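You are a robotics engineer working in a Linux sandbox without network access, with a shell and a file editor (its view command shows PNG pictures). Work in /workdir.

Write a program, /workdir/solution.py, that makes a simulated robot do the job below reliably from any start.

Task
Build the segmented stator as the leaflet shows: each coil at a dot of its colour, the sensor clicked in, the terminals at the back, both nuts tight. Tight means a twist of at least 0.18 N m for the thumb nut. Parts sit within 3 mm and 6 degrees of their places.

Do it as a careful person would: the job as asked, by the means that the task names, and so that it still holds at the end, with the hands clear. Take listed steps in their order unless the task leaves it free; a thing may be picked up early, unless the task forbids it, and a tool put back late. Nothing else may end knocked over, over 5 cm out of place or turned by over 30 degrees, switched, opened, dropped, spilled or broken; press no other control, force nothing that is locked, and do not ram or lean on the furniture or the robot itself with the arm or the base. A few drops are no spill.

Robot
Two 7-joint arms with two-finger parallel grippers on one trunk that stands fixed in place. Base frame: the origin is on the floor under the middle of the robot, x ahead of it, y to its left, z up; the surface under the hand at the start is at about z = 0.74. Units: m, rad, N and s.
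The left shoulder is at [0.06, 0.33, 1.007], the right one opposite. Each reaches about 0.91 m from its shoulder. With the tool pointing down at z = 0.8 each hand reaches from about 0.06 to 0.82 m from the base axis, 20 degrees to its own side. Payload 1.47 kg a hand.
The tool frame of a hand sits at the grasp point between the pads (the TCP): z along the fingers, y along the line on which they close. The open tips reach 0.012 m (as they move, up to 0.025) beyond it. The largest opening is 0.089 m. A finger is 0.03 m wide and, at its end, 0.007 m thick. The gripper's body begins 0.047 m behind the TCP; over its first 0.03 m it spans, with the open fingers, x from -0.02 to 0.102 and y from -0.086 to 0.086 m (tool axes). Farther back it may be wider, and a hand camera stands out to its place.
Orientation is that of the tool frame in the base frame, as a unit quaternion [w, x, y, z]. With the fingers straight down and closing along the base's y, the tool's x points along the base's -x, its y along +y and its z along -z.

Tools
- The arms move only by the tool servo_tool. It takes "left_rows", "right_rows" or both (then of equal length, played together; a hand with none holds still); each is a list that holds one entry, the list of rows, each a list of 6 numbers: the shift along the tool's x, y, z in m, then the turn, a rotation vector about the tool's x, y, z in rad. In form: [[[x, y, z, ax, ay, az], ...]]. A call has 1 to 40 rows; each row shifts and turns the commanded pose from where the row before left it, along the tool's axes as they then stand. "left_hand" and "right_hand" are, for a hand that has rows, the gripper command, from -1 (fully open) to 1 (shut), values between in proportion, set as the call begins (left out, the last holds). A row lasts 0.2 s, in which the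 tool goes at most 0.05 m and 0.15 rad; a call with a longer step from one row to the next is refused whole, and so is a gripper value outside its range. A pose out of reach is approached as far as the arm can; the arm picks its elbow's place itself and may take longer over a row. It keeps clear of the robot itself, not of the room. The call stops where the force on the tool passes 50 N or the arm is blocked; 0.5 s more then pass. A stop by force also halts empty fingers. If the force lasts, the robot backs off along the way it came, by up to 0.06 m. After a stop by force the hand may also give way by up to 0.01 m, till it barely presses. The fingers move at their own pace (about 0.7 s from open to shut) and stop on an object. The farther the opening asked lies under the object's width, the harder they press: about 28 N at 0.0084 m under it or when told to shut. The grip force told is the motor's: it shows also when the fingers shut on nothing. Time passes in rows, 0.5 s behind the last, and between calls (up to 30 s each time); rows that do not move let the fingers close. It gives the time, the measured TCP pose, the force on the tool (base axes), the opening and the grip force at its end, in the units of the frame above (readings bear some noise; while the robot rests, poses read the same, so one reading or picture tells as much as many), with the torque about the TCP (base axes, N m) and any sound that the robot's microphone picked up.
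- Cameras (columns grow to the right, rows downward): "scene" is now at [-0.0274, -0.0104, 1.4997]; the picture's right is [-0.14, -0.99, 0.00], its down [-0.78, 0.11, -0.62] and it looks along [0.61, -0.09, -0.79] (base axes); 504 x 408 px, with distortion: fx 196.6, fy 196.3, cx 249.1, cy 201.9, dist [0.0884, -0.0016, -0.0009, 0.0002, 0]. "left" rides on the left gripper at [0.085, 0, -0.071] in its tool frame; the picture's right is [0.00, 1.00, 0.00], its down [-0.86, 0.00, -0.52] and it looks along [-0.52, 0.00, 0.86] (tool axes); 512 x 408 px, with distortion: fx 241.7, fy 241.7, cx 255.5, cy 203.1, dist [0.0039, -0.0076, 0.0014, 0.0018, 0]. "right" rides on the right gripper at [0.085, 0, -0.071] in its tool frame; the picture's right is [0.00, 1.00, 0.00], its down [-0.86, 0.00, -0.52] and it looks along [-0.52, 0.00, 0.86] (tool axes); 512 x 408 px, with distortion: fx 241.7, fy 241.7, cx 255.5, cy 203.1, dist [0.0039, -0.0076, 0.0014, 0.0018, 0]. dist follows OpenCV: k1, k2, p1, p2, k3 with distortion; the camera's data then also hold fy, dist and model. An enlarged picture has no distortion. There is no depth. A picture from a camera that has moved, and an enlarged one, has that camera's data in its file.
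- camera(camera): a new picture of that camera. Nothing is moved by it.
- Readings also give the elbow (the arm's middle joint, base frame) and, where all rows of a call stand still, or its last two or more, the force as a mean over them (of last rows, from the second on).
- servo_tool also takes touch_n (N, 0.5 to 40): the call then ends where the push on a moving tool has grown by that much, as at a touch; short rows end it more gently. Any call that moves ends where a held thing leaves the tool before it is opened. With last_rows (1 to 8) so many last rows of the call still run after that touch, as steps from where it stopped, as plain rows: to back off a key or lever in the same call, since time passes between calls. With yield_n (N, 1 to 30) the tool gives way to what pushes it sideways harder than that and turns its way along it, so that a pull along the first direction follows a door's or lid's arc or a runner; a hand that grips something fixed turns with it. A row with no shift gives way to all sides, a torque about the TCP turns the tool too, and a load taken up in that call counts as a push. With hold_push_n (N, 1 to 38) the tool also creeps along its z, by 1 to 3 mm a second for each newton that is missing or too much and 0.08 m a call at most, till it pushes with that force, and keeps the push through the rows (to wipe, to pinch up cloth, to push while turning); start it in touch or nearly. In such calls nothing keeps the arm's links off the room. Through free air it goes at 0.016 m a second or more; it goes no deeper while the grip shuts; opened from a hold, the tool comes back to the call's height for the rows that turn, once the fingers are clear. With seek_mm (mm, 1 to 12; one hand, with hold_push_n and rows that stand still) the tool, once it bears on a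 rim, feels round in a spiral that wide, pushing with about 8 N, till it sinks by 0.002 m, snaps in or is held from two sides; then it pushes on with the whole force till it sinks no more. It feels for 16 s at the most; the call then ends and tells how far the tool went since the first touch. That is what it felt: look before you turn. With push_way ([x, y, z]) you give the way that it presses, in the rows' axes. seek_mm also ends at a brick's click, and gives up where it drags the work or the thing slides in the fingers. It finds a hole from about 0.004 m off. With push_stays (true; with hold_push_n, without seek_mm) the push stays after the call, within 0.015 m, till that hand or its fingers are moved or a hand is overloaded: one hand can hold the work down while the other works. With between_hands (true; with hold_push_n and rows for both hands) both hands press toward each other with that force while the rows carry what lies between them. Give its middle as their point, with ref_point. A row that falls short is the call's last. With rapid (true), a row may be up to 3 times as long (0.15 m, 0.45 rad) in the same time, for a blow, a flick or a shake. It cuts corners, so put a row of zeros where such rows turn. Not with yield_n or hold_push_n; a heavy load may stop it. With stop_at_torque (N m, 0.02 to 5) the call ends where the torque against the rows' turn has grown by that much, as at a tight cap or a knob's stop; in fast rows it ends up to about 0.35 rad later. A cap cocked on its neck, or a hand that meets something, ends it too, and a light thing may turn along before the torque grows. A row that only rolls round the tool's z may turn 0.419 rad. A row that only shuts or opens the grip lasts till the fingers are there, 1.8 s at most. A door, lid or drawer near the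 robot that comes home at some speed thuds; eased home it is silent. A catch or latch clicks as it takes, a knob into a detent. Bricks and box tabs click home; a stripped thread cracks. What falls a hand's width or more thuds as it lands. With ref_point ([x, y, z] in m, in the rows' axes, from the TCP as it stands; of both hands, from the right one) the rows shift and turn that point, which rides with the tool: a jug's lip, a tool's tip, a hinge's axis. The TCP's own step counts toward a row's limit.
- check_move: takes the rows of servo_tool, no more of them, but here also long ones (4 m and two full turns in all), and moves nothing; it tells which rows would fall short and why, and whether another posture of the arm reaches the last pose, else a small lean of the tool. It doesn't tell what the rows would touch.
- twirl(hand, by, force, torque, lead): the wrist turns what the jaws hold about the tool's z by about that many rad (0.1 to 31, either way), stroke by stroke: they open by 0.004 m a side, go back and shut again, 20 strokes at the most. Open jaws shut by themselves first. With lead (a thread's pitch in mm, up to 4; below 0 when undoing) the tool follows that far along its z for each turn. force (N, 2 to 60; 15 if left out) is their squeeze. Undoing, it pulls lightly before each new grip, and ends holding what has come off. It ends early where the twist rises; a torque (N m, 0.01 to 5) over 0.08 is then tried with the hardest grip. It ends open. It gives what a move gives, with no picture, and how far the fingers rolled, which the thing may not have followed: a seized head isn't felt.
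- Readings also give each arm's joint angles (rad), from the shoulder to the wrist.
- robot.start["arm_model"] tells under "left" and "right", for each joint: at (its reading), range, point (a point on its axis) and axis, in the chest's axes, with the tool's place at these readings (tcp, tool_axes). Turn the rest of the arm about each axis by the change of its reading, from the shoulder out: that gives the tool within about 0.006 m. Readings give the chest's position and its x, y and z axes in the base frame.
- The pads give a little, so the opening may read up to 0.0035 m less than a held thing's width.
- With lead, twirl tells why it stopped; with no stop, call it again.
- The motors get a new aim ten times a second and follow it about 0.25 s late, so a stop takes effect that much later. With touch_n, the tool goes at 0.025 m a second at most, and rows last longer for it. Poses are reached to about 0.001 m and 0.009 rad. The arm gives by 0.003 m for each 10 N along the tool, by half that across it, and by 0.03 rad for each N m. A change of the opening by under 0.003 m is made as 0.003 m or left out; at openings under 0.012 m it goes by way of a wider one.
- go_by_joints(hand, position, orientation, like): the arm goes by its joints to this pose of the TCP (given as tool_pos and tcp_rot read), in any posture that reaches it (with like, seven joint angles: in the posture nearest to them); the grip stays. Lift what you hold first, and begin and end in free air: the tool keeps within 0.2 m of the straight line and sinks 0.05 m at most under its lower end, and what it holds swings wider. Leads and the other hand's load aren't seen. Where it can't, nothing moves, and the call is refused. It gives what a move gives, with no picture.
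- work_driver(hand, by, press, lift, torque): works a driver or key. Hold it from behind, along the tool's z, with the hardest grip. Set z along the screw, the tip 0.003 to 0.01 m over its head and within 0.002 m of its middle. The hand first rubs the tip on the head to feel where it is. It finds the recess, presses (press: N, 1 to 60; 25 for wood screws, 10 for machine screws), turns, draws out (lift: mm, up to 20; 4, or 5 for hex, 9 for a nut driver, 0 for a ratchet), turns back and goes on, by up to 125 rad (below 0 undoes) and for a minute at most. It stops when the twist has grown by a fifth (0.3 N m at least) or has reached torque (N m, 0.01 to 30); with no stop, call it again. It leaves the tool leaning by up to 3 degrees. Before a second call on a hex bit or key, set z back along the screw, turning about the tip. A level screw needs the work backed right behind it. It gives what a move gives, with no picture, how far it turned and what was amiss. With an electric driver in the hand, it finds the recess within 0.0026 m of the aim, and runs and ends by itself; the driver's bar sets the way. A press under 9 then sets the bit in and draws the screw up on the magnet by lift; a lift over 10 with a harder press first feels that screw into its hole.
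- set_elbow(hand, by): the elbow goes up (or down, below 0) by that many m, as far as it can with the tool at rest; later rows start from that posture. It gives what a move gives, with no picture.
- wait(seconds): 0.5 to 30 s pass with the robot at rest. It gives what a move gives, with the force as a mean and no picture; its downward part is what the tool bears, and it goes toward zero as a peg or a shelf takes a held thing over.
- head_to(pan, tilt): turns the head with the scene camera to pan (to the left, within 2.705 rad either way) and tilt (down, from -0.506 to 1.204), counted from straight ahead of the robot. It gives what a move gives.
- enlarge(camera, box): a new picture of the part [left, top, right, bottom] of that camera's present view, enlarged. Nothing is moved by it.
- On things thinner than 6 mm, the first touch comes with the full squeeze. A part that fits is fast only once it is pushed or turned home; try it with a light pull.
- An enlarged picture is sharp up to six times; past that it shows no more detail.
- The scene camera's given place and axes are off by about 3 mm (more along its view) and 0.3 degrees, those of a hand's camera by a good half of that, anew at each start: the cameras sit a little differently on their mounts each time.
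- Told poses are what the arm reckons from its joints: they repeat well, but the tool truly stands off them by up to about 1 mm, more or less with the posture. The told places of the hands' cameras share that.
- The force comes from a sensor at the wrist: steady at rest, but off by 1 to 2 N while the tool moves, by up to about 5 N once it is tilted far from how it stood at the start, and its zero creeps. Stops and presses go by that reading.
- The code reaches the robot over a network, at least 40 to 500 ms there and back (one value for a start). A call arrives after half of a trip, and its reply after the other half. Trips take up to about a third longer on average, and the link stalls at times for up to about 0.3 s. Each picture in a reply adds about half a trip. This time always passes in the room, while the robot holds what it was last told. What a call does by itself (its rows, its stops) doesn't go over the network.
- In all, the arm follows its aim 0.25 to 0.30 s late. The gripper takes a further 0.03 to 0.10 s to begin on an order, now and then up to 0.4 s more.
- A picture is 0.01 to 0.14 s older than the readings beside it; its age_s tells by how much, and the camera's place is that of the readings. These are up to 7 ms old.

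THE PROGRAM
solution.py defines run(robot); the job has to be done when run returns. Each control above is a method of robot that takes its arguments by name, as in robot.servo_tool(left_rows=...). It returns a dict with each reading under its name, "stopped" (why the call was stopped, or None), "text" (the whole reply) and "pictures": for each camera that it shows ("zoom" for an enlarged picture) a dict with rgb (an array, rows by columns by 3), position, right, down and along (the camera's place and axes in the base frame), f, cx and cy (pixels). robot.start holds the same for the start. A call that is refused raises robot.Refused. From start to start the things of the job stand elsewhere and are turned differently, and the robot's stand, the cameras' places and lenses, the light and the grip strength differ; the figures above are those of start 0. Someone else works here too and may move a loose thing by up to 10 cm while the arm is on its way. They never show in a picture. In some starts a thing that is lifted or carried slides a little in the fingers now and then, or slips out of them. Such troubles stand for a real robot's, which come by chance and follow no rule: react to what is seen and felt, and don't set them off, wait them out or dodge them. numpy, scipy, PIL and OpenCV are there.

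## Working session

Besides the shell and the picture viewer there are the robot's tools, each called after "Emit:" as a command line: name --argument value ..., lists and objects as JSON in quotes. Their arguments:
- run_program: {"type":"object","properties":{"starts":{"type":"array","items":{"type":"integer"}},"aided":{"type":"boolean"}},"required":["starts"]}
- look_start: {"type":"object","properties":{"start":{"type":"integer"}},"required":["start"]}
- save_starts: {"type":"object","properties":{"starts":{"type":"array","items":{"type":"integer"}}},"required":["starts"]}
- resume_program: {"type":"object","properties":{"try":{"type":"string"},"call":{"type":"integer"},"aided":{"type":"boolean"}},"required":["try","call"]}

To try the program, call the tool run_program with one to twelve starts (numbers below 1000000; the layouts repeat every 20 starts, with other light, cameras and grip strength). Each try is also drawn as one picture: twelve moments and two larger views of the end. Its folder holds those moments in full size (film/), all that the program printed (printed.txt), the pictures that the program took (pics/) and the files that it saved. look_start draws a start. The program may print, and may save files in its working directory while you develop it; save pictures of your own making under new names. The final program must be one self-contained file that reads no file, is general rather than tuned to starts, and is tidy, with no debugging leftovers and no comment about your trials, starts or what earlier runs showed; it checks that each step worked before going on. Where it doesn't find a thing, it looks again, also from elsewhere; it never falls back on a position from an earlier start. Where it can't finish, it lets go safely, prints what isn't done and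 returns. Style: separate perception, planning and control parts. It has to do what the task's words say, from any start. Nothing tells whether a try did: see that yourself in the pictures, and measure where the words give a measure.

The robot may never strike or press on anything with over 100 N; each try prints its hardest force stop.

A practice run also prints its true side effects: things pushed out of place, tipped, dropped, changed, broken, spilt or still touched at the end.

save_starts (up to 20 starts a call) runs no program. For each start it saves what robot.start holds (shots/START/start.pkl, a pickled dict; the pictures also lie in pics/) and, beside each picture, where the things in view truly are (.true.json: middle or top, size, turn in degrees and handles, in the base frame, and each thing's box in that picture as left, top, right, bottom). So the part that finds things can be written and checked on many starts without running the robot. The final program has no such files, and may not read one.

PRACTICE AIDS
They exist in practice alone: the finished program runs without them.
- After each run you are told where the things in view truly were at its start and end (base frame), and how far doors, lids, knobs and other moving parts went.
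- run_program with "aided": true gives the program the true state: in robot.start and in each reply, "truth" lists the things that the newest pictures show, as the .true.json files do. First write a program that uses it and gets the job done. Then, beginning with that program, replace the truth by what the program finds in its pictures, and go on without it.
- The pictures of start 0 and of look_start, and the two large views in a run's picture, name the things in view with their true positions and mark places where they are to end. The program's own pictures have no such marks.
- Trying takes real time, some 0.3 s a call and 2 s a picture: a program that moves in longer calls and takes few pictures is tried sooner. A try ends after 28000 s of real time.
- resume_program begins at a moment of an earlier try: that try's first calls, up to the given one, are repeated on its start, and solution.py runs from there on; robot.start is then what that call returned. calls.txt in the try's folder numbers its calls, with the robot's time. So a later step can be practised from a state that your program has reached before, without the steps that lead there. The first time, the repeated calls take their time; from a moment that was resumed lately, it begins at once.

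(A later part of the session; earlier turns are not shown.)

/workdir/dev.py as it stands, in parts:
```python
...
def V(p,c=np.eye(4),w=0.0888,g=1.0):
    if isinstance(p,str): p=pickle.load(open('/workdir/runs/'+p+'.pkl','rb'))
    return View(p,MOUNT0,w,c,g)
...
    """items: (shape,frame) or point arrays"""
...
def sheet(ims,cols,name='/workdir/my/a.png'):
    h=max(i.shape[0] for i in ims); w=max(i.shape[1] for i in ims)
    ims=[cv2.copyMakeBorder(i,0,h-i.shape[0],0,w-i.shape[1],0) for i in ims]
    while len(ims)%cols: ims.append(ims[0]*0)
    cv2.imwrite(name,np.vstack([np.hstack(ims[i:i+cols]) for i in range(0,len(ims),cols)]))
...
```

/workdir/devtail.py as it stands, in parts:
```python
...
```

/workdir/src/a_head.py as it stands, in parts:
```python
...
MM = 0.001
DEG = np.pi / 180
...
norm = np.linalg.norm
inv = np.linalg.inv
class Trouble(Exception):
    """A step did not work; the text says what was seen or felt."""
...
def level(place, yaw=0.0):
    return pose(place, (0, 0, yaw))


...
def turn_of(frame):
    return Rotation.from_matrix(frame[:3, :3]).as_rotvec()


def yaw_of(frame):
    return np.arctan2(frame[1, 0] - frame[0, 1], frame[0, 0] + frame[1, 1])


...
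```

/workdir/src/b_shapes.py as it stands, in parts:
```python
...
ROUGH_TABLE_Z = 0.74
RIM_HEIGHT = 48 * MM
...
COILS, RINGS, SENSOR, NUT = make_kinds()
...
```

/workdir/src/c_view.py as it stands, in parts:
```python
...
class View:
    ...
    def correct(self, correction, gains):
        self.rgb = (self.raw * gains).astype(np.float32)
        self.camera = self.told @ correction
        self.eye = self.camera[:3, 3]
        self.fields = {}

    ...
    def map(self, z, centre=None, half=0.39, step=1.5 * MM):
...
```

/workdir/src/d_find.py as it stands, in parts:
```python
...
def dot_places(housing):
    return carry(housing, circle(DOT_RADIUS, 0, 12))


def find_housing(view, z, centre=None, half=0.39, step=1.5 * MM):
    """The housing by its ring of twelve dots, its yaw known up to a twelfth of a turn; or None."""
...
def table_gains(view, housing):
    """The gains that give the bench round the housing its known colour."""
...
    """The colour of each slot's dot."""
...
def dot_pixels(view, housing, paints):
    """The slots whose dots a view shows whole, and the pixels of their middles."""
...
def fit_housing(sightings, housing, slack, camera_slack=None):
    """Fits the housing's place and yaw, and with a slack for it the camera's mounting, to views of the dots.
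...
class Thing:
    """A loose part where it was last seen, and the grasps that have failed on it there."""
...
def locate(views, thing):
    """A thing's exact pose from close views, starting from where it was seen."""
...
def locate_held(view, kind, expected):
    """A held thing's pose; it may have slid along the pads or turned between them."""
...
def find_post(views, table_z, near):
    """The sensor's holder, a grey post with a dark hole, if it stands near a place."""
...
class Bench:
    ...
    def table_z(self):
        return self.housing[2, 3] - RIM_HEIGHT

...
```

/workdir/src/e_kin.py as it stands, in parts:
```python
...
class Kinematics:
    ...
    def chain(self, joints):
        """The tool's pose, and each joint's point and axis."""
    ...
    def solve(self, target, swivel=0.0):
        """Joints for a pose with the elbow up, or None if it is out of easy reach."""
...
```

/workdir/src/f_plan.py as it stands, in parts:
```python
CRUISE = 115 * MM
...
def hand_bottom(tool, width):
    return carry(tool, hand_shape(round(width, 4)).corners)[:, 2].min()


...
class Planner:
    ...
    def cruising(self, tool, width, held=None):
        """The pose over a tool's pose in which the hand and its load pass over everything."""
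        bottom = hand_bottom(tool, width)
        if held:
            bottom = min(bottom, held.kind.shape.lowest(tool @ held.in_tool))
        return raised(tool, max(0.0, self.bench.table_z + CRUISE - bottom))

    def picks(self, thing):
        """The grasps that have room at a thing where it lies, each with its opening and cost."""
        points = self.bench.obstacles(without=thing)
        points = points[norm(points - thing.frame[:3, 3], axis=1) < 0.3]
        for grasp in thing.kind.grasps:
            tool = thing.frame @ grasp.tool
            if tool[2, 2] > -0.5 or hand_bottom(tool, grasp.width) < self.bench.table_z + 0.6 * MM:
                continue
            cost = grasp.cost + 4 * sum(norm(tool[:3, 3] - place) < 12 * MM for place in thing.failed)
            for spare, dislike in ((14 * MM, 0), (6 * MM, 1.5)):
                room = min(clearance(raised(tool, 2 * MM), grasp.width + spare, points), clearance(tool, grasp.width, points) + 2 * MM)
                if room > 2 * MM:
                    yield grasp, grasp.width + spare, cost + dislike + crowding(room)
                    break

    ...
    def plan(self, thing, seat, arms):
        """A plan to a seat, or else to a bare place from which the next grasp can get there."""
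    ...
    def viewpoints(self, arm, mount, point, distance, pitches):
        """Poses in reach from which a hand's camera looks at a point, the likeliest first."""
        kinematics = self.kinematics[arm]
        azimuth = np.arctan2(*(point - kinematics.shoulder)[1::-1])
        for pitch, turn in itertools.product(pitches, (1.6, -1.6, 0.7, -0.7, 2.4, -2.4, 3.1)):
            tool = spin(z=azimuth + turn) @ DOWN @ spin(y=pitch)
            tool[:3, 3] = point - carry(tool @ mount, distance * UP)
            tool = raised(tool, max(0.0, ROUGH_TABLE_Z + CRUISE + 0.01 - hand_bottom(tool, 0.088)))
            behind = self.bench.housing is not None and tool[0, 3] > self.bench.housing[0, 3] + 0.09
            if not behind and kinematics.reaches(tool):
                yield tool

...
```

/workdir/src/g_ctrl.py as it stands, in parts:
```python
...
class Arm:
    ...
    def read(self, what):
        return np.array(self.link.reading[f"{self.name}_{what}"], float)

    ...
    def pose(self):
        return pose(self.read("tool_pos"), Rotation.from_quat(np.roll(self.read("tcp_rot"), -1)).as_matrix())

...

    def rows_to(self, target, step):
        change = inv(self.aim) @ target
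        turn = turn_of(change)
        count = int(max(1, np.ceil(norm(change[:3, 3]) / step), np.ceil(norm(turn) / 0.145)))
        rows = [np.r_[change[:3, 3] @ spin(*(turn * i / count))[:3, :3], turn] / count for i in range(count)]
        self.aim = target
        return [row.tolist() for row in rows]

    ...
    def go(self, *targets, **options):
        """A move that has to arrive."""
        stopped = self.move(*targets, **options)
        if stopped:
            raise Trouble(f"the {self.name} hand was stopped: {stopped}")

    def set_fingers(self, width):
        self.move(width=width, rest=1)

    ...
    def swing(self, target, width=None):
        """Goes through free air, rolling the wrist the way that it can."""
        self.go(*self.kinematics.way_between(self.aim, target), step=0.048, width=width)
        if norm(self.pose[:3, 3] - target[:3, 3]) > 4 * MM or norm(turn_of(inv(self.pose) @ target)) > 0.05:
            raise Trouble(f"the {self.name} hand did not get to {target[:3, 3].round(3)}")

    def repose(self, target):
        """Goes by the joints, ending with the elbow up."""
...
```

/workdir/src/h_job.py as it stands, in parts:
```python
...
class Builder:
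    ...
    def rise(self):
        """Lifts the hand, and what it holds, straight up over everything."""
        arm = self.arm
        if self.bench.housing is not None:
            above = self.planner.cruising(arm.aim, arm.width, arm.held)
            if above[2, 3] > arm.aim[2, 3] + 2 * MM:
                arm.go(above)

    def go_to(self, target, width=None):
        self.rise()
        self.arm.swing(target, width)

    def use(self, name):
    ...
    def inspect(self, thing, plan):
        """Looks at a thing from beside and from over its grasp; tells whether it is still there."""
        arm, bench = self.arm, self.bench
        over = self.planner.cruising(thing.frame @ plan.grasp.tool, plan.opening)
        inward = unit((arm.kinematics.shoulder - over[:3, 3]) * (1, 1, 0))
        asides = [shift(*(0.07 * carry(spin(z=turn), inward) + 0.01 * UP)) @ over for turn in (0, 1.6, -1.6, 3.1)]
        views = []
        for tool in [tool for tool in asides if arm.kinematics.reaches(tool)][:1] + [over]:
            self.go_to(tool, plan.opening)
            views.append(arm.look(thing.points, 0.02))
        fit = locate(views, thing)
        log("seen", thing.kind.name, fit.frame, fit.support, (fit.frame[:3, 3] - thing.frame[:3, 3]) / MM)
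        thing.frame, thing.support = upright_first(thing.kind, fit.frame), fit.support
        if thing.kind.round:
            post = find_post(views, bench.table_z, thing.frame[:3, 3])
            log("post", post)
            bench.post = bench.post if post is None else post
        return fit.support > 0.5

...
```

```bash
        self.press(carry(frame, COIL_HALF * UP), 8, 4 * MM)


def run(robot):
    builder = Builder(robot)
    builder.prepare()
    for colour in COILS:
        for slot in range(12):
            if builder.bench.dots[slot] == colour:
                builder.fit_coil(slot)
    builder.go_to(PARKS[builder.arm.name])
E
python - <<'E'
s=open('/workdir/src/d_find.py').read()
a=s.index('def face_back'); b=s.index('def table_gains')
s=s[:a]+'''def face_back(views, housings):
    """The turn by whole slots that puts the sensor's socket at the front of the housing's frame."""
    def socket_score(view, frame):
        hole, boss = (view.colours(carry(frame, circle(radius, 0, 12, SOCKET))).mean(axis=1) for radius in (0.7 * MM, 5.5 * MM))
        return np.percentile(boss, 20) - hole.mean()
    turns = [spin(z=slots * 30 * DEG) for slots in range(-2, 3)]
    return max(turns, key=lambda turn: sum(socket_score(view, frame @ turn) for view, frame in zip(views, housings)))


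'''+s[b:]
a=s.index('def read_dots'); b=s.index('def dot_pixels')
s=s[:a]+'''def read_dots(views, housings):
    """The colour of each slot's dot."""
    colours = [view.colours(dot_places(frame)[:, None] + circle(MM, 0, 6)) for view, frame in zip(views, housings)]
    dots = [commonest_paint(each, COILS, 0.25) for each in np.concatenate(colours, axis=1)]
    if any(dots.count(paint) != kind.count for paint, kind in COILS.items()):
        raise Trouble(f"the dots read as {dots}")
    return dots


'''+s[b:]
s=s.replace('def commonest_paint(colours, paints):','def commonest_paint(colours, paints, least=0.5):').replace('if shares[paint] > 0.5 else','if shares[paint] > least else')
s=s.replace('''def turn_ring(''','''def upright_first(kind, frame):
    """A round thing's pose with its x as far up as it goes, the side from which it is gripped."""
    return frame @ spin(z=np.arctan2(frame[2, 1], frame[2, 0])) if kind.round else frame


def turn_ring(''')
s=s.replace("things.append(Thing(kind, fit.frame, fit.support))\n        if fit.support > 0.6","things.append(Thing(kind, upright_first(kind, fit.frame), fit.support))\n        if fit.support > 0.6")
open('/workdir/src/d_find.py','w').write(s)
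s=open('/workdir/src/e_kin.py').read()
s=s.replace('''    def way_between''','''    @staticmethod
    def nearest_yaws(tool):
        """Yaws for a hand that points down, from that of a pose outward."""
        yaw = np.arctan2(-tool[0, 1], tool[1, 1])
        return yaw + np.array(sorted(np.arange(-150, 181, 30), key=abs)) * DEG

    def way_between''')
open('/workdir/src/e_kin.py','w').write(s)
E
cat > devtail.py <<'E'


# ---- DEV ONLY
import pickle as _pickle, os as _os, time as _time
_LOG=open('log.txt','a') if '/runs/' in _os.getcwd() else None
_STATE={'clock':0,'views':0,'calls':0}
def _fmt(x):
    if isinstance(x,np.ndarray) and x.shape==(4,4): return '<%s y%.1f t%.1f>'%((x[:3,3]*1000).round(1).tolist(),yaw_of(x)/DEG,tilt_of(x)/DEG)
    if isinstance(x,np.ndarray): return str(x.astype(float).round(4 if np.abs(x).max()<1 and x.size==3 and x[-1]>0.7 else 2).tolist())
    if isinstance(x,(float,np.floating)): return '%.4f'%x if 0.7<x<0.9 else '%.2f'%x
    return str(x)
def log(*a):
    line='[%.0f c%d v%d] '%(_STATE['clock'],_STATE['calls'],_STATE['views']-1)+' '.join(_fmt(x) for x in a)
    if _LOG: _LOG.write(line+'\n'); _LOG.flush()
    else: print(line)
_call=Link.call
def _logged_call(self,control,**kw):
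    try: r=_call(self,control,**kw)
    finally: _STATE['calls']+=1
    _STATE['clock']=r.get('clock',0)
    if control=='enlarge': _STATE['pic']=r['pictures']['zoom']
    if _LOG:
        with open('texts.txt','a') as f: f.write('== c%d %s %s\n%s\n'%(_STATE['calls'],control,{k:(v if 'rows' not in k else len(v[0])) for k,v in kw.items()},r['text']))
    return r
Link.call=_logged_call
_look=Arm.look
def _logged_look(self,*a,**kw):
    v=_look(self,*a,**kw)
    if _LOG:
        h=self.held
        _pickle.dump(dict(pic=_STATE['pic'],mount=self.mount,width=self.width,correction=self.correction,gains=self.gains,arm=self.name,housing=self.housing,held=h and (h.kind.name,h.in_tool,h.width)),open('v%d.pkl'%_STATE['views'],'wb'))
    _STATE['views']+=1
    return v
Arm.look=_logged_look
E
cat > build.sh <<'E'
#!/bin/bash
# ./build.sh [extra.py]  -> dev build ; ./build.sh final -> clean build
cd /workdir
if [ "$1" = final ]; then cat src/*.py | grep -vE '^\s*(for .*: )?log\(' > solution.py; else cat src/*.py devtail.py $1 > solution.py; fi
python -c "
import time;t=time.time();exec(open('/workdir/solution.py').read());print('ok',round(time.time()-t,1),'s',len(open('/workdir/solution.py').readlines()),'lines')"
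E
chmod +x build.sh; ./build.sh
cat > dev.py <<'E'
import glob,pickle,time,json,sys
exec(''.join(open(f).read() for f in sorted(glob.glob('/workdir/src/*.py'))+['/workdir/devtail.py']))
np.set_printoptions(precision=4, suppress=True, linewidth=170)
_s=pickle.load(open('/workdir/shots/0/start.pkl','rb'))
MOUNT0=inv(pose(_s['right_tool_pos'],DOWN[:3,:3]))@camera_pose(_s['pictures']['right'])
eR=np.load('/workdir/my/eR.npy'); eL=np.load('/workdir/my/eL.npy')
CR=pose(eR[5:8],eR[8:11]); CL=pose(eL[5:8],eL[8:11]); H0=level(eR[:3],eR[3])
KINDS={k.name:k for k in ALL_KINDS}
def V(p,c=np.eye(4),w=0.0888,g=1.0):
    if isinstance(p,str): p=pickle.load(open('/workdir/runs/'+p+'.pkl','rb'))
    return View(p,MOUNT0,w,c,g)
def RV(run,i):
    d=pickle.load(open(sorted(glob.glob('/workdir/runs/*%s'%run))[-1]+'/v%d.pkl'%i,'rb'))
    v=View(d['pic'],d['mount'],d['width'],d['correction'],d['gains']); v.d=d; return v
def draw(v,items=(),scale=1.0,crop=None,creases=False,text=None):
    """items: (shape,frame) or point arrays"""
    im=cv2.resize(np.clip(v.rgb[...,::-1],0,255).astype(np.uint8),None,fx=scale,fy=scale,interpolation=cv2.INTER_CUBIC)
    allp=[]
    for it in items:
        px=outline(v,it[0],it[1],creases)[1] if isinstance(it,tuple) else v.project(np.atleast_2d(it))
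        for u in px: cv2.circle(im,tuple(np.round(((u+0.5)*scale-0.5)*16).astype(int).tolist()),8,(0,255,0),-1,cv2.LINE_AA,4)
        allp.append(px)
    if crop:
        c=((np.vstack(allp).min(0)+np.vstack(allp).max(0))/2+0.5)*scale if len(allp) and len(np.vstack(allp)) else np.array(im.shape[1::-1])/2
        im=cv2.getRectSubPix(im,(crop,crop),tuple(np.round(c).tolist()))
    if text is not None: cv2.putText(im,str(text),(4,16),0,0.55,(255,0,255),2)
    return im
def sheet(ims,cols,name='/workdir/my/a.png'):
    h=max(i.shape[0] for i in ims); w=max(i.shape[1] for i in ims)
    ims=[cv2.copyMakeBorder(i,0,h-i.shape[0],0,w-i.shape[1],0) for i in ims]
    while len(ims)%cols: ims.append(ims[0]*0)
    cv2.imwrite(name,np.vstack([np.hstack(ims[i:i+cols]) for i in range(0,len(ims),cols)]))
def show(f): return _fmt(f.frame), round(float(f.support),2)
E
cat > vv.py <<'E'
from dev import *
run=sys.argv[1]; cols=int(sys.argv[2]); sc=float(sys.argv[3])
sheet([draw(RV(run,int(i)),(),sc,text=i) for i in sys.argv[4:]],cols)
E
python t4.py 0 4 17 1 2 3 5 6 8 10 11 14| grep -v '^  '
```

```text
ok 0.6 s 1622 linesTraceback (most recent call last):
  File "/workdir/t4.py", line 5, in <module>
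    t0=time.time(); v=V(d['housing']); H=find_housing(v,0.788); H=find_housing(v,0.788,H[:3,3],0.08,0.5*MM); H=face_back(v,H)
                                                                                                               ~~~~~~~~~^^^^^
  File "<string>", line 672, in face_back
  File "<string>", line 672, in <lambda>
TypeError: 'View' object is not iterable
```

```bash
cd /workdir && wc -l src/*.py && cat > t4.py <<'E'
from dev import *
for k in map(int,sys.argv[1:]):
    d=pickle.load(open(f'data/s{k}.pkl','rb'))
    t0=time.time(); v=V(d['housing']); H=find_housing(v,0.788); H=find_housing(v,0.788,H[:3,3],0.085,0.7*MM); H=H@face_back([v],[H])
    g=table_gains(v,H); v.correct(np.eye(4),g)
    try: paints=read_dots([v],[H])
    except Trouble as e: paints=[p or 'red' for p in eval(str(e).split('as ')[1])]
    px=dot_pixels(v,H,paints)
    H,_,mis=fit_housing([(v,px)],H,[.01,.01,.01,.1])
    print(k,H[:3,3],round(yaw_of(H)/DEG,1),g.round(2),''.join((p or '?')[0] for p in paints),len(px),round(mis*1e3,2),round(time.time()-t0,1), _fmt(find_post([V(d['front'],g=g)],0.74,H[:3,3]+[-0.15,0.02,0])))
E
python t4.py 0 4 17 1 2 3 5 6 8 10 11 14
```

```text
  100 src/a_head.py
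  298 src/b_shapes.py
  208 src/c_view.py
  318 src/d_find.py
   77 src/e_kin.py
  168 src/f_plan.py
  114 src/g_ctrl.py
  305 src/h_job.py
 1588 totalTraceback (most recent call last):
  File "/workdir/t4.py", line 10, in <module>
    print(k,H[:3,3],round(yaw_of(H)/DEG,1),g.round(2),''.join((p or '?')[0] for p in paints),len(px),round(mis*1e3,2),round(time.time()-t0,1), _fmt(find_post([V(d['front'],g=g)],0.74,H[:3,3]+[-0.15,0.02,0])))
                                                                                                                                               ^^^^
NameError: name '_fmt' is not defined
```

```bash
cd /workdir && echo 'fmt=_fmt' >> dev.py && sed -i 's/_fmt/fmt/' t4.py && python t4.py 0 4 17 1 2 3 5 6 8 10 11 14
```

```text
0 [ 0.6435 -0.0108  0.7898] -0.0 [0.94 0.97 0.89] ybbrryybbrry 11 0.06 0.4 <[476.5, 10.2, 764.0] y0.0 t0.0>
4 [ 0.5944 -0.0099  0.7864] -0.1 [1.02 1.06 1.08] ybbrryybbrry 11 0.07 0.5 <[423.4, 55.1, 764.0] y0.0 t0.0>
17 [ 0.5952 -0.0608  0.7879] 0.1 [0.89 0.94 0.93] ybbrryybbrry 11 0.06 0.4 None
1 [ 0.4445 -0.1121  0.7884] 0.3 [1.11 1.1  1.04] ybbrryybbrry 11 0.04 0.4 <[266.0, -111.6, 764.0] y0.0 t0.0>
2 [ 0.5946 -0.01    0.7863] -0.2 [1.25 1.24 1.18] ybbrryybbrry 11 0.02 0.4 <[414.6, -10.5, 764.0] y0.0 t0.0>
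3 [ 0.5469 -0.0597  0.7844] 0.1 [1.1  1.02 0.9 ] ybbrryybbrry 11 0.02 0.5 <[365.4, -61.2, 764.0] y0.0 t0.0>
5 [ 0.5456 -0.0605  0.7883] -0.1 [1.05 1.09 1.06] ybbrryybbrry 11 0.02 0.4 None
6 [ 0.5448 -0.159   0.7879] 0.1 [1.01 0.99 0.93] ybbrryybbrry 11 0.04 0.5 <[380.3, -113.5, 764.0] y0.0 t0.0>
8 [ 0.4455 -0.2104  0.7884] 0.2 [1.15 1.11 1.02] ybbrryybbrry 11 0.04 0.4 <[280.0, -189.9, 764.0] y0.0 t0.0>
10 [ 0.6432 -0.1594  0.7882] 0.2 [1.14 1.12 1.07] ybbrryybbrry 11 0.04 0.4 <[490.2, -164.9, 764.0] y0.0 t0.0>
11 [ 0.4469 -0.1621  0.7867] -0.3 [1.   1.05 1.03] ybbrryybbrry 11 0.03 0.4 <[311.9, -143.1, 764.0] y0.0 t0.0>
14 [ 0.4931 -0.2096  0.7864] 0.0 [1.34 1.34 1.33] ybbrryybbrry 12 0.08 0.4 <[340.6, -199.6, 764.0] y0.0 t0.0>
```

Emit:
run_program --starts '[0]'

```text
start 0: the program crashed; ended at 109 s after 44 calls; force stops 0; side effects: none; picture: runs/010_start0/film.png
truly, at the start (base frame, m): red coil segment middle [0.438, 0.334, 0.77], turned 0.0 degrees; red coil segment middle [0.437, 0.276, 0.77], turned 3.0 degrees; yellow coil segment middle [0.494, 0.333, 0.77], turned -3.0 degrees; yellow coil segment middle [0.493, 0.275, 0.77], turned 0.0 degrees; blue coil segment middle [0.55, 0.333, 0.77], turned -6.0 degrees; blue coil segment middle [0.549, 0.275, 0.77], turned -3.0 degrees; red coil segment middle [0.437, 0.218, 0.77], turned 6.0 degrees; red coil segment middle [0.437, 0.16, 0.77], turned 9.0 degrees; yellow coil segment middle [0.493, 0.217, 0.77], turned 3.0 degrees; yellow coil segment middle [0.493, 0.159, 0.77], turned 6.0 degrees; blue coil segment middle [0.549, 0.217, 0.77], turned 0.0 degrees; blue coil segment middle [0.549, 0.159, 0.77], turned 3.0 degrees; black bus ring middle [0.514, -0.223, 0.756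], turned -85.0 degrees; red bus ring middle [0.494, -0.413, 0.768], turned -129.0 degrees; yellow bus ring middle [0.682, -0.207, 0.768], turned -85.0 degrees; blue bus ring middle [0.726, -0.485, 0.762], turned 95.0 degrees
truly, at the end (base frame, m): red coil segment middle [0.438, 0.334, 0.77], turned 0.0 degrees; red coil segment middle [0.437, 0.276, 0.77], turned 3.0 degrees; yellow coil segment middle [0.494, 0.333, 0.77], turned -3.0 degrees; yellow coil segment middle [0.493, 0.275, 0.77], turned 0.0 degrees; blue coil segment middle [0.55, 0.333, 0.77], turned -6.0 degrees; blue coil segment middle [0.549, 0.275, 0.77], turned -3.0 degrees; red coil segment middle [0.437, 0.218, 0.77], turned 6.0 degrees; red coil segment middle [0.437, 0.16, 0.77], turned 9.0 degrees; yellow coil segment middle [0.493, 0.217, 0.77], turned 3.0 degrees; yellow coil segment middle [0.493, 0.159, 0.77], turned 6.0 degrees; blue coil segment middle [0.549, 0.217, 0.77], turned 0.0 degrees; blue coil segment middle [0.549, 0.159, 0.77], turned 3.0 degrees; black bus ring middle [0.514, -0.223, 0.756], turned -85.0 degrees; red bus ring middle [0.494, -0.413, 0.768], turned -129.0 degrees; yellow bus ring middle [0.682, -0.207, 0.768], turned -85.0 degrees; blue bus ring middle [0.726, -0.485, 0.762], turned 95.0 degrees
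Traceback (most recent call last):
  File "solution.py", line 1583, in run
    builder.prepare()
    ~~~~~~~~~~~~~~~^^
  File "solution.py", line 1407, in prepare
    self.calibrate()
    ~~~~~~~~~~~~~~^^
  File "solution.py", line 1367, in calibrate
    self.go_to(tool, WIDE_OPEN)
    ~~~~~~~~~~^^^^^^^^^^^^^^^^^
  File "solution.py", line 1317, in go_to
    self.arm.swing(target, width)
    ~~~~~~~~~~~~~~^^^^^^^^^^^^^^^
  File "solution.py", line 1257, in swing
    raise Trouble(f"the {self.name} hand did not get to {target[:3, 3].round(3)}")
<run_path>.Trouble: the left hand did not get to [ 0.657 -0.007  0.88 ]
```

```bash
cd /workdir/runs/010_start0 && cat log.txt && tail -22 texts.txt | cut -c1-600 && grep -E "^==|joint angles" texts.txt | cut -c1-150 | grep -A2 -E "servo|go_by" | grep -v "^--" | head -60
```

```text
[57 c24 v9] cal right [0.645, -0.0101, 0.7879] -0.13 0.7878 [-0.3, 0.67, 2.13] [0.12, -0.19, 0.05] [0.9647, 0.9978, 0.9052] 0.15 [12, 12, 11, 12, 11, 11] ['yellow', 'blue', 'blue', 'red', 'red', 'yellow', 'yellow', 'blue', 'blue', 'red', 'red', 'yellow']
== c44 servo_tool {'left_rows': 8, 'left_hand': -1.0}
clock: 109.3
left_tool_pos: [0.6548, -0.0084, 0.8771]
left_tcp_rot: [0.001, 0.994, 0.106, 0.0]
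left_wrist_force: [0.4, 0.0, 0.2]
left_ft_torque: [-0.02, 0.05, 0.01]
left_width: 0.0888
left_finger_force: 0.1
left_joint angles: [0.414, 0.881, 0.195, 1.007, -0.157, 1.265, 0.796]
left_elbow: [0.2931, 0.2169, 1.154]
right_tool_pos: [0.2516, -0.6614, 1.0792]
right_tcp_rot: [0.0, -0.151, 0.989, -0.001]
right_wrist_force: [0.3, 0.0, -0.2]
right_ft_torque: [0.0, 0.05, 0.01]
right_width: 0.0888
right_finger_force: 0.0
right_joint angles: [-0.606, -0.354, -0.363, 2.049, -0.126, 1.424, 1.911]
right_elbow: [0.0041, -0.314, 1.2991]
left joints allow a turn about the tool's z of: [4.014, -2.443]
chest position: [-0.0001, -0.0001, 1.007]
chest axes: [[1.0, 0.0, 0.0], [0.0, 1.0, 0.0], [0.0, 0.0, 1.0]]
head pan, tilt: [-0.14, 0.904]
== c1 go_by_joints {'hand': 'left', 'position': [0.25, 0.66, 1.08], 'orientation': [6.054476678419262e-17, 0.14943813247359922, 0.9887710779360424, -9
left_joint angles: [-1.018, -0.33, -0.024, 2.049, -0.009, 1.424, 1.805]
right_joint angles: [0.791, -0.267, -0.127, 2.035, -0.035, 1.372, -2.468]
== c2 go_by_joints {'hand': 'right', 'position': [0.36, -0.2, 1.06], 'orientation': [5.849748867581718e-17, 0.2955202066613396, 0.955336489125606, -1.
left_joint angles: [-1.016, -0.33, -0.024, 2.051, -0.01, 1.424, 1.805]
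right_joint angles: [0.403, -0.524, 0.003, 2.262, 0.002, 1.4, -2.135]
== c3 servo_tool {'right_rows': 36, 'right_hand': -1.0}
left_joint angles: [-1.016, -0.33, -0.026, 2.051, -0.01, 1.422, 1.805]
right_joint angles: [0.271, 0.213, 0.511, 1.751, -0.618, 1.435, 2.056]
== c5 servo_tool {'right_rows': 10, 'right_hand': -1.0}
left_joint angles: [-1.016, -0.33, -0.024, 2.051, -0.01, 1.424, 1.805]
right_joint angles: [-0.037, 0.056, 0.213, 1.92, -0.536, 1.372, 2.028]
== c7 servo_tool {'right_rows': 18, 'right_hand': -1.0}
left_joint angles: [-1.016, -0.33, -0.026, 2.051, -0.01, 1.422, 1.805]
right_joint angles: [0.885, 0.916, 0.468, 0.689, -0.885, 1.756, 1.855]
== c9 servo_tool {'right_rows': 36, 'right_hand': -1.0}
left_joint angles: [-1.016, -0.33, -0.026, 2.049, -0.01, 1.422, 1.805]
right_joint angles: [-0.093, 1.04, 1.119, 1.194, -0.899, 1.407, -2.025]
== c11 servo_tool {'right_rows': 12, 'right_hand': -1.0}
left_joint angles: [-1.016, -0.33, -0.026, 2.049, -0.01, 1.422, 1.805]
right_joint angles: [-0.197, 1.093, 1.162, 0.927, -0.456, 1.491, -1.431]
== c13 servo_tool {'right_rows': 11, 'right_hand': -1.0}
left_joint angles: [-1.016, -0.33, -0.026, 2.049, -0.01, 1.422, 1.805]
right_joint angles: [0.084, 0.979, 0.826, 1.056, -0.679, 1.354, -0.438]
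== c15 servo_tool {'right_rows': 8, 'right_hand': -1.0}
left_joint angles: [-1.016, -0.33, -0.026, 2.049, -0.01, 1.422, 1.805]
right_joint angles: [-0.3, 0.412, 0.876, 1.901, -0.644, 0.532, 0.489]
== c17 servo_tool {'right_rows': 13, 'right_hand': -1.0}
left_joint angles: [-1.016, -0.33, -0.026, 2.049, -0.01, 1.422, 1.805]
right_joint angles: [0.178, 0.826, 0.496, 1.168, -0.38, 1.232, 1.709]
== c19 servo_tool {'right_rows': 9, 'right_hand': -1.0}
left_joint angles: [-1.016, -0.33, -0.026, 2.049, -0.01, 1.422, 1.805]
right_joint angles: [0.169, 0.581, 0.387, 1.333, -0.218, 1.271, 2.513]
== c22 servo_tool {'right_rows': 4, 'right_hand': 1.0}
left_joint angles: [-1.016, -0.33, -0.026, 2.049, -0.01, 1.422, 1.805]
right_joint angles: [0.293, 0.81, 0.347, 1.152, -0.265, 1.223, 2.576]
== c23 servo_tool {'right_rows': 3}
left_joint angles: [-1.016, -0.33, -0.026, 2.049, -0.01, 1.422, 1.805]
right_joint angles: [0.274, 0.883, 0.356, 1.227, -0.311, 1.086, 2.602]
== c24 servo_tool {'right_rows': 6, 'touch_n': 3}
left_joint angles: [-1.016, -0.33, -0.026, 2.049, -0.01, 1.422, 1.805]
right_joint angles: [0.278, 0.901, 0.349, 1.234, -0.312, 1.061, 2.602]
== c25 servo_tool {'right_rows': 3}
left_joint angles: [-1.016, -0.33, -0.026, 2.049, -0.01, 1.422, 1.805]
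right_joint angles: [0.286, 0.808, 0.353, 1.155, -0.269, 1.223, 2.576]
== c26 servo_tool {'right_rows': 8, 'right_hand': -1.0}
left_joint angles: [-1.016, -0.33, -0.026, 2.049, -0.01, 1.422, 1.805]
right_joint angles: [0.185, 0.52, 0.246, 1.492, -0.66, 1.356, 2.044]
== c28 servo_tool {'right_rows': 9, 'right_hand': -1.0}
left_joint angles: [-1.016, -0.33, -0.026, 2.049, -0.01, 1.422, 1.805]
right_joint angles: [-0.112, 0.593, 0.084, 1.37, -0.586, 1.356, 1.977]
== c30 servo_tool {'right_rows': 7, 'right_hand': -1.0}
left_joint angles: [-1.016, -0.33, -0.026, 2.049, -0.01, 1.422, 1.805]
right_joint angles: [-0.145, 0.075, 0.054, 2.089, -0.565, 1.201, 2.122]
== c32 servo_tool {'right_rows': 9, 'right_hand': -1.0}
left_joint angles: [-1.016, -0.33, -0.026, 2.049, -0.01, 1.422, 1.805]
right_joint angles: [0.164, -0.017, 0.342, 2.199, -0.552, 1.192, 2.145]
== c34 servo_tool {'right_rows': 9, 'right_hand': -1.0}
left_joint angles: [-1.016, -0.33, -0.026, 2.051, -0.01, 1.422, 1.805]
right_joint angles: [0.433, 0.347, 0.583, 1.789, -0.726, 1.333, 2.164]
```

```bash
cd /workdir && python - <<'E'
s=open('src/h_job.py').read()
s=s.replace('''        self.rise()
        self.arm.swing(target, width)
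''','''        """Rises and goes to a pose in free air: an empty hand far by the joints, else at an even height."""
        arm = self.arm
        self.rise()
        far = norm(target[:3, 3] - arm.aim[:3, 3]) > 0.1 or norm(turn_of(inv(arm.aim) @ target)) > 0.6
        if far and not arm.held and self.planner.passes_high(arm.name, arm.read("joint angles"), target, arm.width):
            arm.repose(target)
            if width is not None and abs(width - arm.width) > 3 * MM:
                arm.set_fingers(width)
        else:
            arm.swing(target, width)
''')
s=s.replace("self.go_to(tool, plan.opening)\n            views","self.go_to(tool, plan.opening if tool is over else None)\n            views")
open('src/h_job.py','w').write(s)
s=open('src/f_plan.py').read()
s=s.replace('''    def picks(self''','''    def passes_high(self, arm, joints, target, width):
        """Whether the hand stays over everything when the joints go evenly to a pose."""
        kinematics = self.kinematics[arm]
        last = kinematics.solve(target)
        return last is not None and all(hand_bottom(kinematics.chain(between)[0], width) > self.bench.table_z + CRUISE - 5 * MM
                                        for between in np.linspace(joints, last, 12))

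    def picks(self''')
s=s.replace("ROUGH_TABLE_Z + CRUISE + 0.01","self.bench.table_z + CRUISE + 0.015")
open('src/f_plan.py','w').write(s)
s=open('src/d_find.py').read()
s=s.replace("return self.housing[2, 3] - RIM_HEIGHT","return ROUGH_TABLE_Z if self.housing is None else self.housing[2, 3] - RIM_HEIGHT")
open('src/d_find.py','w').write(s)
s=open('src/h_job.py').read()
s=s.replace('''        if self.bench.housing is not None:
            above = self.planner.cruising(arm.aim, arm.width, arm.held)
            if above[2, 3] > arm.aim[2, 3] + 2 * MM:
                arm.go(above)
''','''        above = self.planner.cruising(arm.aim, arm.width, arm.held)
        if above[2, 3] > arm.aim[2, 3] + 2 * MM:
            arm.go(above)
''')
open('src/h_job.py','w').write(s)
s=open('src/g_ctrl.py').read()
s=s.replace('''        if norm(self.pose[:3, 3] - target[:3, 3]) > 4 * MM or norm(turn_of(inv(self.pose) @ target)) > 0.05:
            raise Trouble(f"the {self.name} hand did not get to {target[:3, 3].round(3)}")
''','''        if not self.is_at(target, 1.5 * MM):
            log("late", (self.pose - target)[:3, 3] / MM)
            self.go(rest=2)
            log("then", (self.pose - target)[:3, 3] / MM)
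        if not self.is_at(target, 5 * MM):
            raise Trouble(f"the {self.name} hand did not get to {target[:3, 3].round(3)}")
''')
s=s.replace('''    def rows_to(''','''    def is_at(self, target, slack):
        return norm(self.pose[:3, 3] - target[:3, 3]) < slack and norm(turn_of(inv(self.pose) @ target)) < 10 * slack

    def rows_to(''')
open('src/g_ctrl.py','w').write(s)
E
./build.sh
```

```text
ok 0.6 s 1643 lines
```

Emit:
run_program --starts '[0]'

```text
start 0: the program crashed; ended at 164 s after 81 calls; force stops 0; side effects: sg red3 is still touched; picture: runs/011_start0/film.png
truly, at the start (base frame, m): red coil segment middle [0.438, 0.334, 0.77], turned 0.0 degrees; red coil segment middle [0.437, 0.276, 0.77], turned 3.0 degrees; yellow coil segment middle [0.494, 0.333, 0.77], turned -3.0 degrees; yellow coil segment middle [0.493, 0.275, 0.77], turned 0.0 degrees; blue coil segment middle [0.55, 0.333, 0.77], turned -6.0 degrees; blue coil segment middle [0.549, 0.275, 0.77], turned -3.0 degrees; red coil segment middle [0.437, 0.218, 0.77], turned 6.0 degrees; red coil segment middle [0.437, 0.16, 0.77], turned 9.0 degrees; yellow coil segment middle [0.493, 0.217, 0.77], turned 3.0 degrees; yellow coil segment middle [0.493, 0.159, 0.77], turned 6.0 degrees; blue coil segment middle [0.549, 0.217, 0.77], turned 0.0 degrees; blue coil segment middle [0.549, 0.159, 0.77], turned 3.0 degrees; black bus ring middle [0.514, -0.223, 0.756], turned -85.0 degrees; red bus ring middle [0.494, -0.413, 0.768], turned -129.0 degrees; yellow bus ring middle [0.682, -0.207, 0.768], turned -85.0 degrees; blue bus ring middle [0.726, -0.485, 0.762], turned 95.0 degrees
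truly, at the end (base frame, m): red coil segment middle [0.438, 0.334, 0.77], turned 0.0 degrees; red coil segment middle [0.437, 0.276, 0.77], turned 3.0 degrees; yellow coil segment middle [0.494, 0.333, 0.77], turned -3.0 degrees; yellow coil segment middle [0.493, 0.275, 0.77], turned 0.0 degrees; blue coil segment middle [0.55, 0.333, 0.77], turned -6.0 degrees; blue coil segment middle [0.549, 0.275, 0.77], turned -3.0 degrees; red coil segment middle [0.437, 0.218, 0.77], turned 6.0 degrees; red coil segment middle [0.637, 0.028, 0.8], turned 106.0 degrees; yellow coil segment middle [0.493, 0.217, 0.77], turned 3.0 degrees; yellow coil segment middle [0.493, 0.159, 0.77], turned 6.0 degrees; blue coil segment middle [0.549, 0.217, 0.77], turned 0.0 degrees; blue coil segment middle [0.549, 0.159, 0.77], turned 3.0 degrees; black bus ring middle [0.514, -0.223, 0.756], turned -85.0 degrees; red bus ring middle [0.494, -0.413, 0.768], turned -129.0 degrees; yellow bus ring middle [0.682, -0.207, 0.768], turned -85.0 degrees; blue bus ring middle [0.726, -0.485, 0.762], turned 95.0 degrees
Traceback (most recent call last):
  File "solution.py", line 1608, in run
    builder.fit_coil(slot)
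    ~~~~~~~~~~~~~~~~^^^^^^
  File "solution.py", line 1598, in fit_coil
    frame = self.install(kind, lambda: Seat([self.bench.housing @ in_housing], 2 * COIL_HALF, kind.drop))
  File "solution.py", line 1570, in install
    frame = self.put(seat() if target.final else target)
  File "solution.py", line 1561, in put
    raise Trouble(f"the {held.kind.name} stops {left / MM:.0f} mm short of its place")
<run_path>.Trouble: the red coil stops 27 mm short of its place
```

```bash
cd /workdir && cat runs/011_start0/log.txt | cut -c1-250; grep -A4 "touch_n': 5" runs/011_start0/texts.txt | head -12 | cut -c1-300; ls runs/011_start0/*.pkl | wc -l
```

```text
[44 c24 v9] cal right [0.645, -0.0102, 0.7881] -0.04 0.7881 [-0.89, 1.18, 1.78] [0.2, -0.08, -0.0] [0.9647, 0.9967, 0.9045] 0.07 [12, 12, 11, 12, 11, 11] ['yellow', 'blue', 'blue', 'red', 'red', 'yellow', 'yellow', 'blue', 'blue', 'red', 'red', 'yell
[93 c53 v21] cal left [0.6445, -0.0105, 0.7878] -0.12 0.7878 [-0.91, -1.28, 0.88] [-0.02, 0.18, -0.02] [1.06, 1.08, 0.98] 0.10 [12, 11, 12, 12, 12, 11] ['yellow', 'blue', 'blue', 'red', 'red', 'yellow', 'yellow', 'blue', 'blue', 'red', 'red', 'yellow
[0 c59 v23] yellow ring <[673.1, -208.2, 761.2] y5.1 t0.8> 0.97
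[0 c59 v23] blue ring <[730.5, -484.3, 755.6] y5.4 t6.4> 0.8843
[0 c59 v23] red ring <[490.3, -411.0, 761.8] y-38.7 t1.1> 0.92
[0 c59 v23] black ring <[513.6, -222.9, 761.2] y5.2 t1.1> 0.8952
[0 c59 v23] thumb nut <[458.8, -71.8, 753.3] y-70.4 t0.3> 1.00
[0 c59 v23] sensor <[407.6, -9.9, 749.5] y-117.4 t90.5> 0.7714
[0 c59 v23] grey ring <[692.5, 205.9, 761.1] y168.6 t0.6> 0.98
[0 c59 v23] red coil <[435.2, 217.7, 768.6] y4.6 t2.2> 0.8444
[0 c59 v23] red coil <[436.3, 159.5, 769.4] y8.3 t0.5> 0.7933
[0 c59 v23] red coil <[437.0, 275.4, 769.1] y2.1 t0.3> 0.7536
[0 c59 v23] red coil <[437.6, 333.4, 769.0] y-1.4 t0.6> 0.8390
[0 c59 v23] yellow coil <[492.7, 217.3, 769.1] y1.9 t1.0> 0.8333
[0 c59 v23] yellow coil <[492.3, 158.7, 769.1] y5.8 t1.2> 0.8956
[0 c59 v23] yellow coil <[492.4, 333.6, 768.7] y-3.0 t0.5> 0.7956
[0 c59 v23] thumb nut <[496.9, 91.0, 753.1] y38.7 t0.5> 1.00
[0 c59 v23] yellow coil <[492.8, 276.4, 769.1] y-2.6 t2.1> 0.7772
[0 c59 v23] blue coil <[549.5, 274.0, 769.1] y-2.8 t2.0> 0.7887
[0 c59 v23] blue coil <[550.1, 332.2, 769.3] y-5.9 t1.5> 0.8226
[0 c59 v23] blue coil <[548.7, 216.4, 769.1] y-1.2 t0.4> 0.7296
[0 c59 v23] blue coil <[548.3, 158.0, 768.7] y-1.8 t0.5> 0.7525
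[0 c63 v25] seen red coil <[436.2, 159.4, 769.4] y7.9 t0.5> 0.7245 [-0.11, -0.14, -0.01]
[126 c67 v25] grip red coil left 0.60 0.60 left 0.31 width 24.00 [0.2, -0.1, 0.2] [0.38, 0.08, 0.04, 2.45, -0.01, 0.62, 2.13]
[0 c71 v26] held 0.65 [0.72, 0.16, 0.03] [-0.32, -0.71, -0.2] 24.00 [0.2, 0.72, 0.42, 1.32, -0.3, 1.16, -2.22]
[0 c71 v26] dots 9 [-0.08, -0.0, -0.04] -0.01 0.02
[143 c73 v26] put (0, 0) height 0.00 left 4.69 [-0.1, -0.1, 0.0] [-0.31, -0.02]
[149 c75 v26] put (1, 0) height 0.00 left 4.79 [-0.2, 0.3, 0.1] [-0.61, -0.79]
[154 c77 v26] put (-1, 0) height 0.00 left 4.79 [0.0, 0.9, -0.6] [-0.42, 0.35]
[159 c79 v26] put (0, 1) height 0.00 left 4.69 [0.0, 2.4, 0.4] [-0.54, -0.21]
[164 c81 v26] put (0, -1) height 0.00 left 26.69 [0.3, 0.1, -0.1] [0.21, -0.43]
== c73 servo_tool {'left_rows': 15, 'touch_n': 5}
clock: 143.3
left_tool_pos: [0.6292, 0.0263, 0.8201]
left_tcp_rot: [-0.005, -0.128, 0.992, -0.003]
left_wrist_force: [-0.1, -0.1, 0.0]
--
== c75 servo_tool {'left_rows': 15, 'touch_n': 5}
clock: 148.7
left_tool_pos: [0.6287, 0.0263, 0.8202]
left_tcp_rot: [-0.005, -0.132, 0.991, -0.008]
left_wrist_force: [-0.2, 0.3, 0.1]
--
27
```

```bash
cd /workdir && grep -A22 "c73 " runs/011_start0/texts.txt | tail -8 | cut -c1-400; cat > t3.py <<'E'
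from dev import *
K=COILS['red']; v=[RV('011_start0',i) for i in (24,25,26)]
f=locate(v[:2],Thing(K,level((0.4362,0.1594,0.7694),0.14),1)); print(show(f))
h=locate_held(v[2],K,v[2].tool@v[2].d['held'][1]); print(show(h))
sheet([draw(v[0],[(K.shape,f.frame)],2,520),draw(v[1],[(K.shape,f.frame)],2,520),draw(v[2],[(K.shape,h.frame)],3,520),draw(v[2],[dot_places(v[2].d['housing'])])],2)
E
python t3.py
```

```text
right_finger_force: 0.1
right_joint angles: [-1.028, -0.328, -0.017, 2.047, -0.003, 1.421, 1.798]
right_elbow: [0.036, -0.2918, 1.301]
left joints allow a turn about the tool's z of: [1.047, -5.76]
chest position: [-0.0001, -0.0001, 1.007]
chest axes: [[1.0, 0.0, 0.0], [0.0, 1.0, 0.0], [0.0, 0.0, 1.0]]
head pan, tilt: [-0.14, 0.904]
stopped in row 15 (left hand): the force on the tool changed by as much as was asked; the commanded pose now lies on the row's line, as far along as the tool got
('<[436.2, 159.5, 769.5] y7.9 t0.5>', 0.71)
('<[633.4, 28.1, 837.5] y105.2 t0.8>', 0.65)
```

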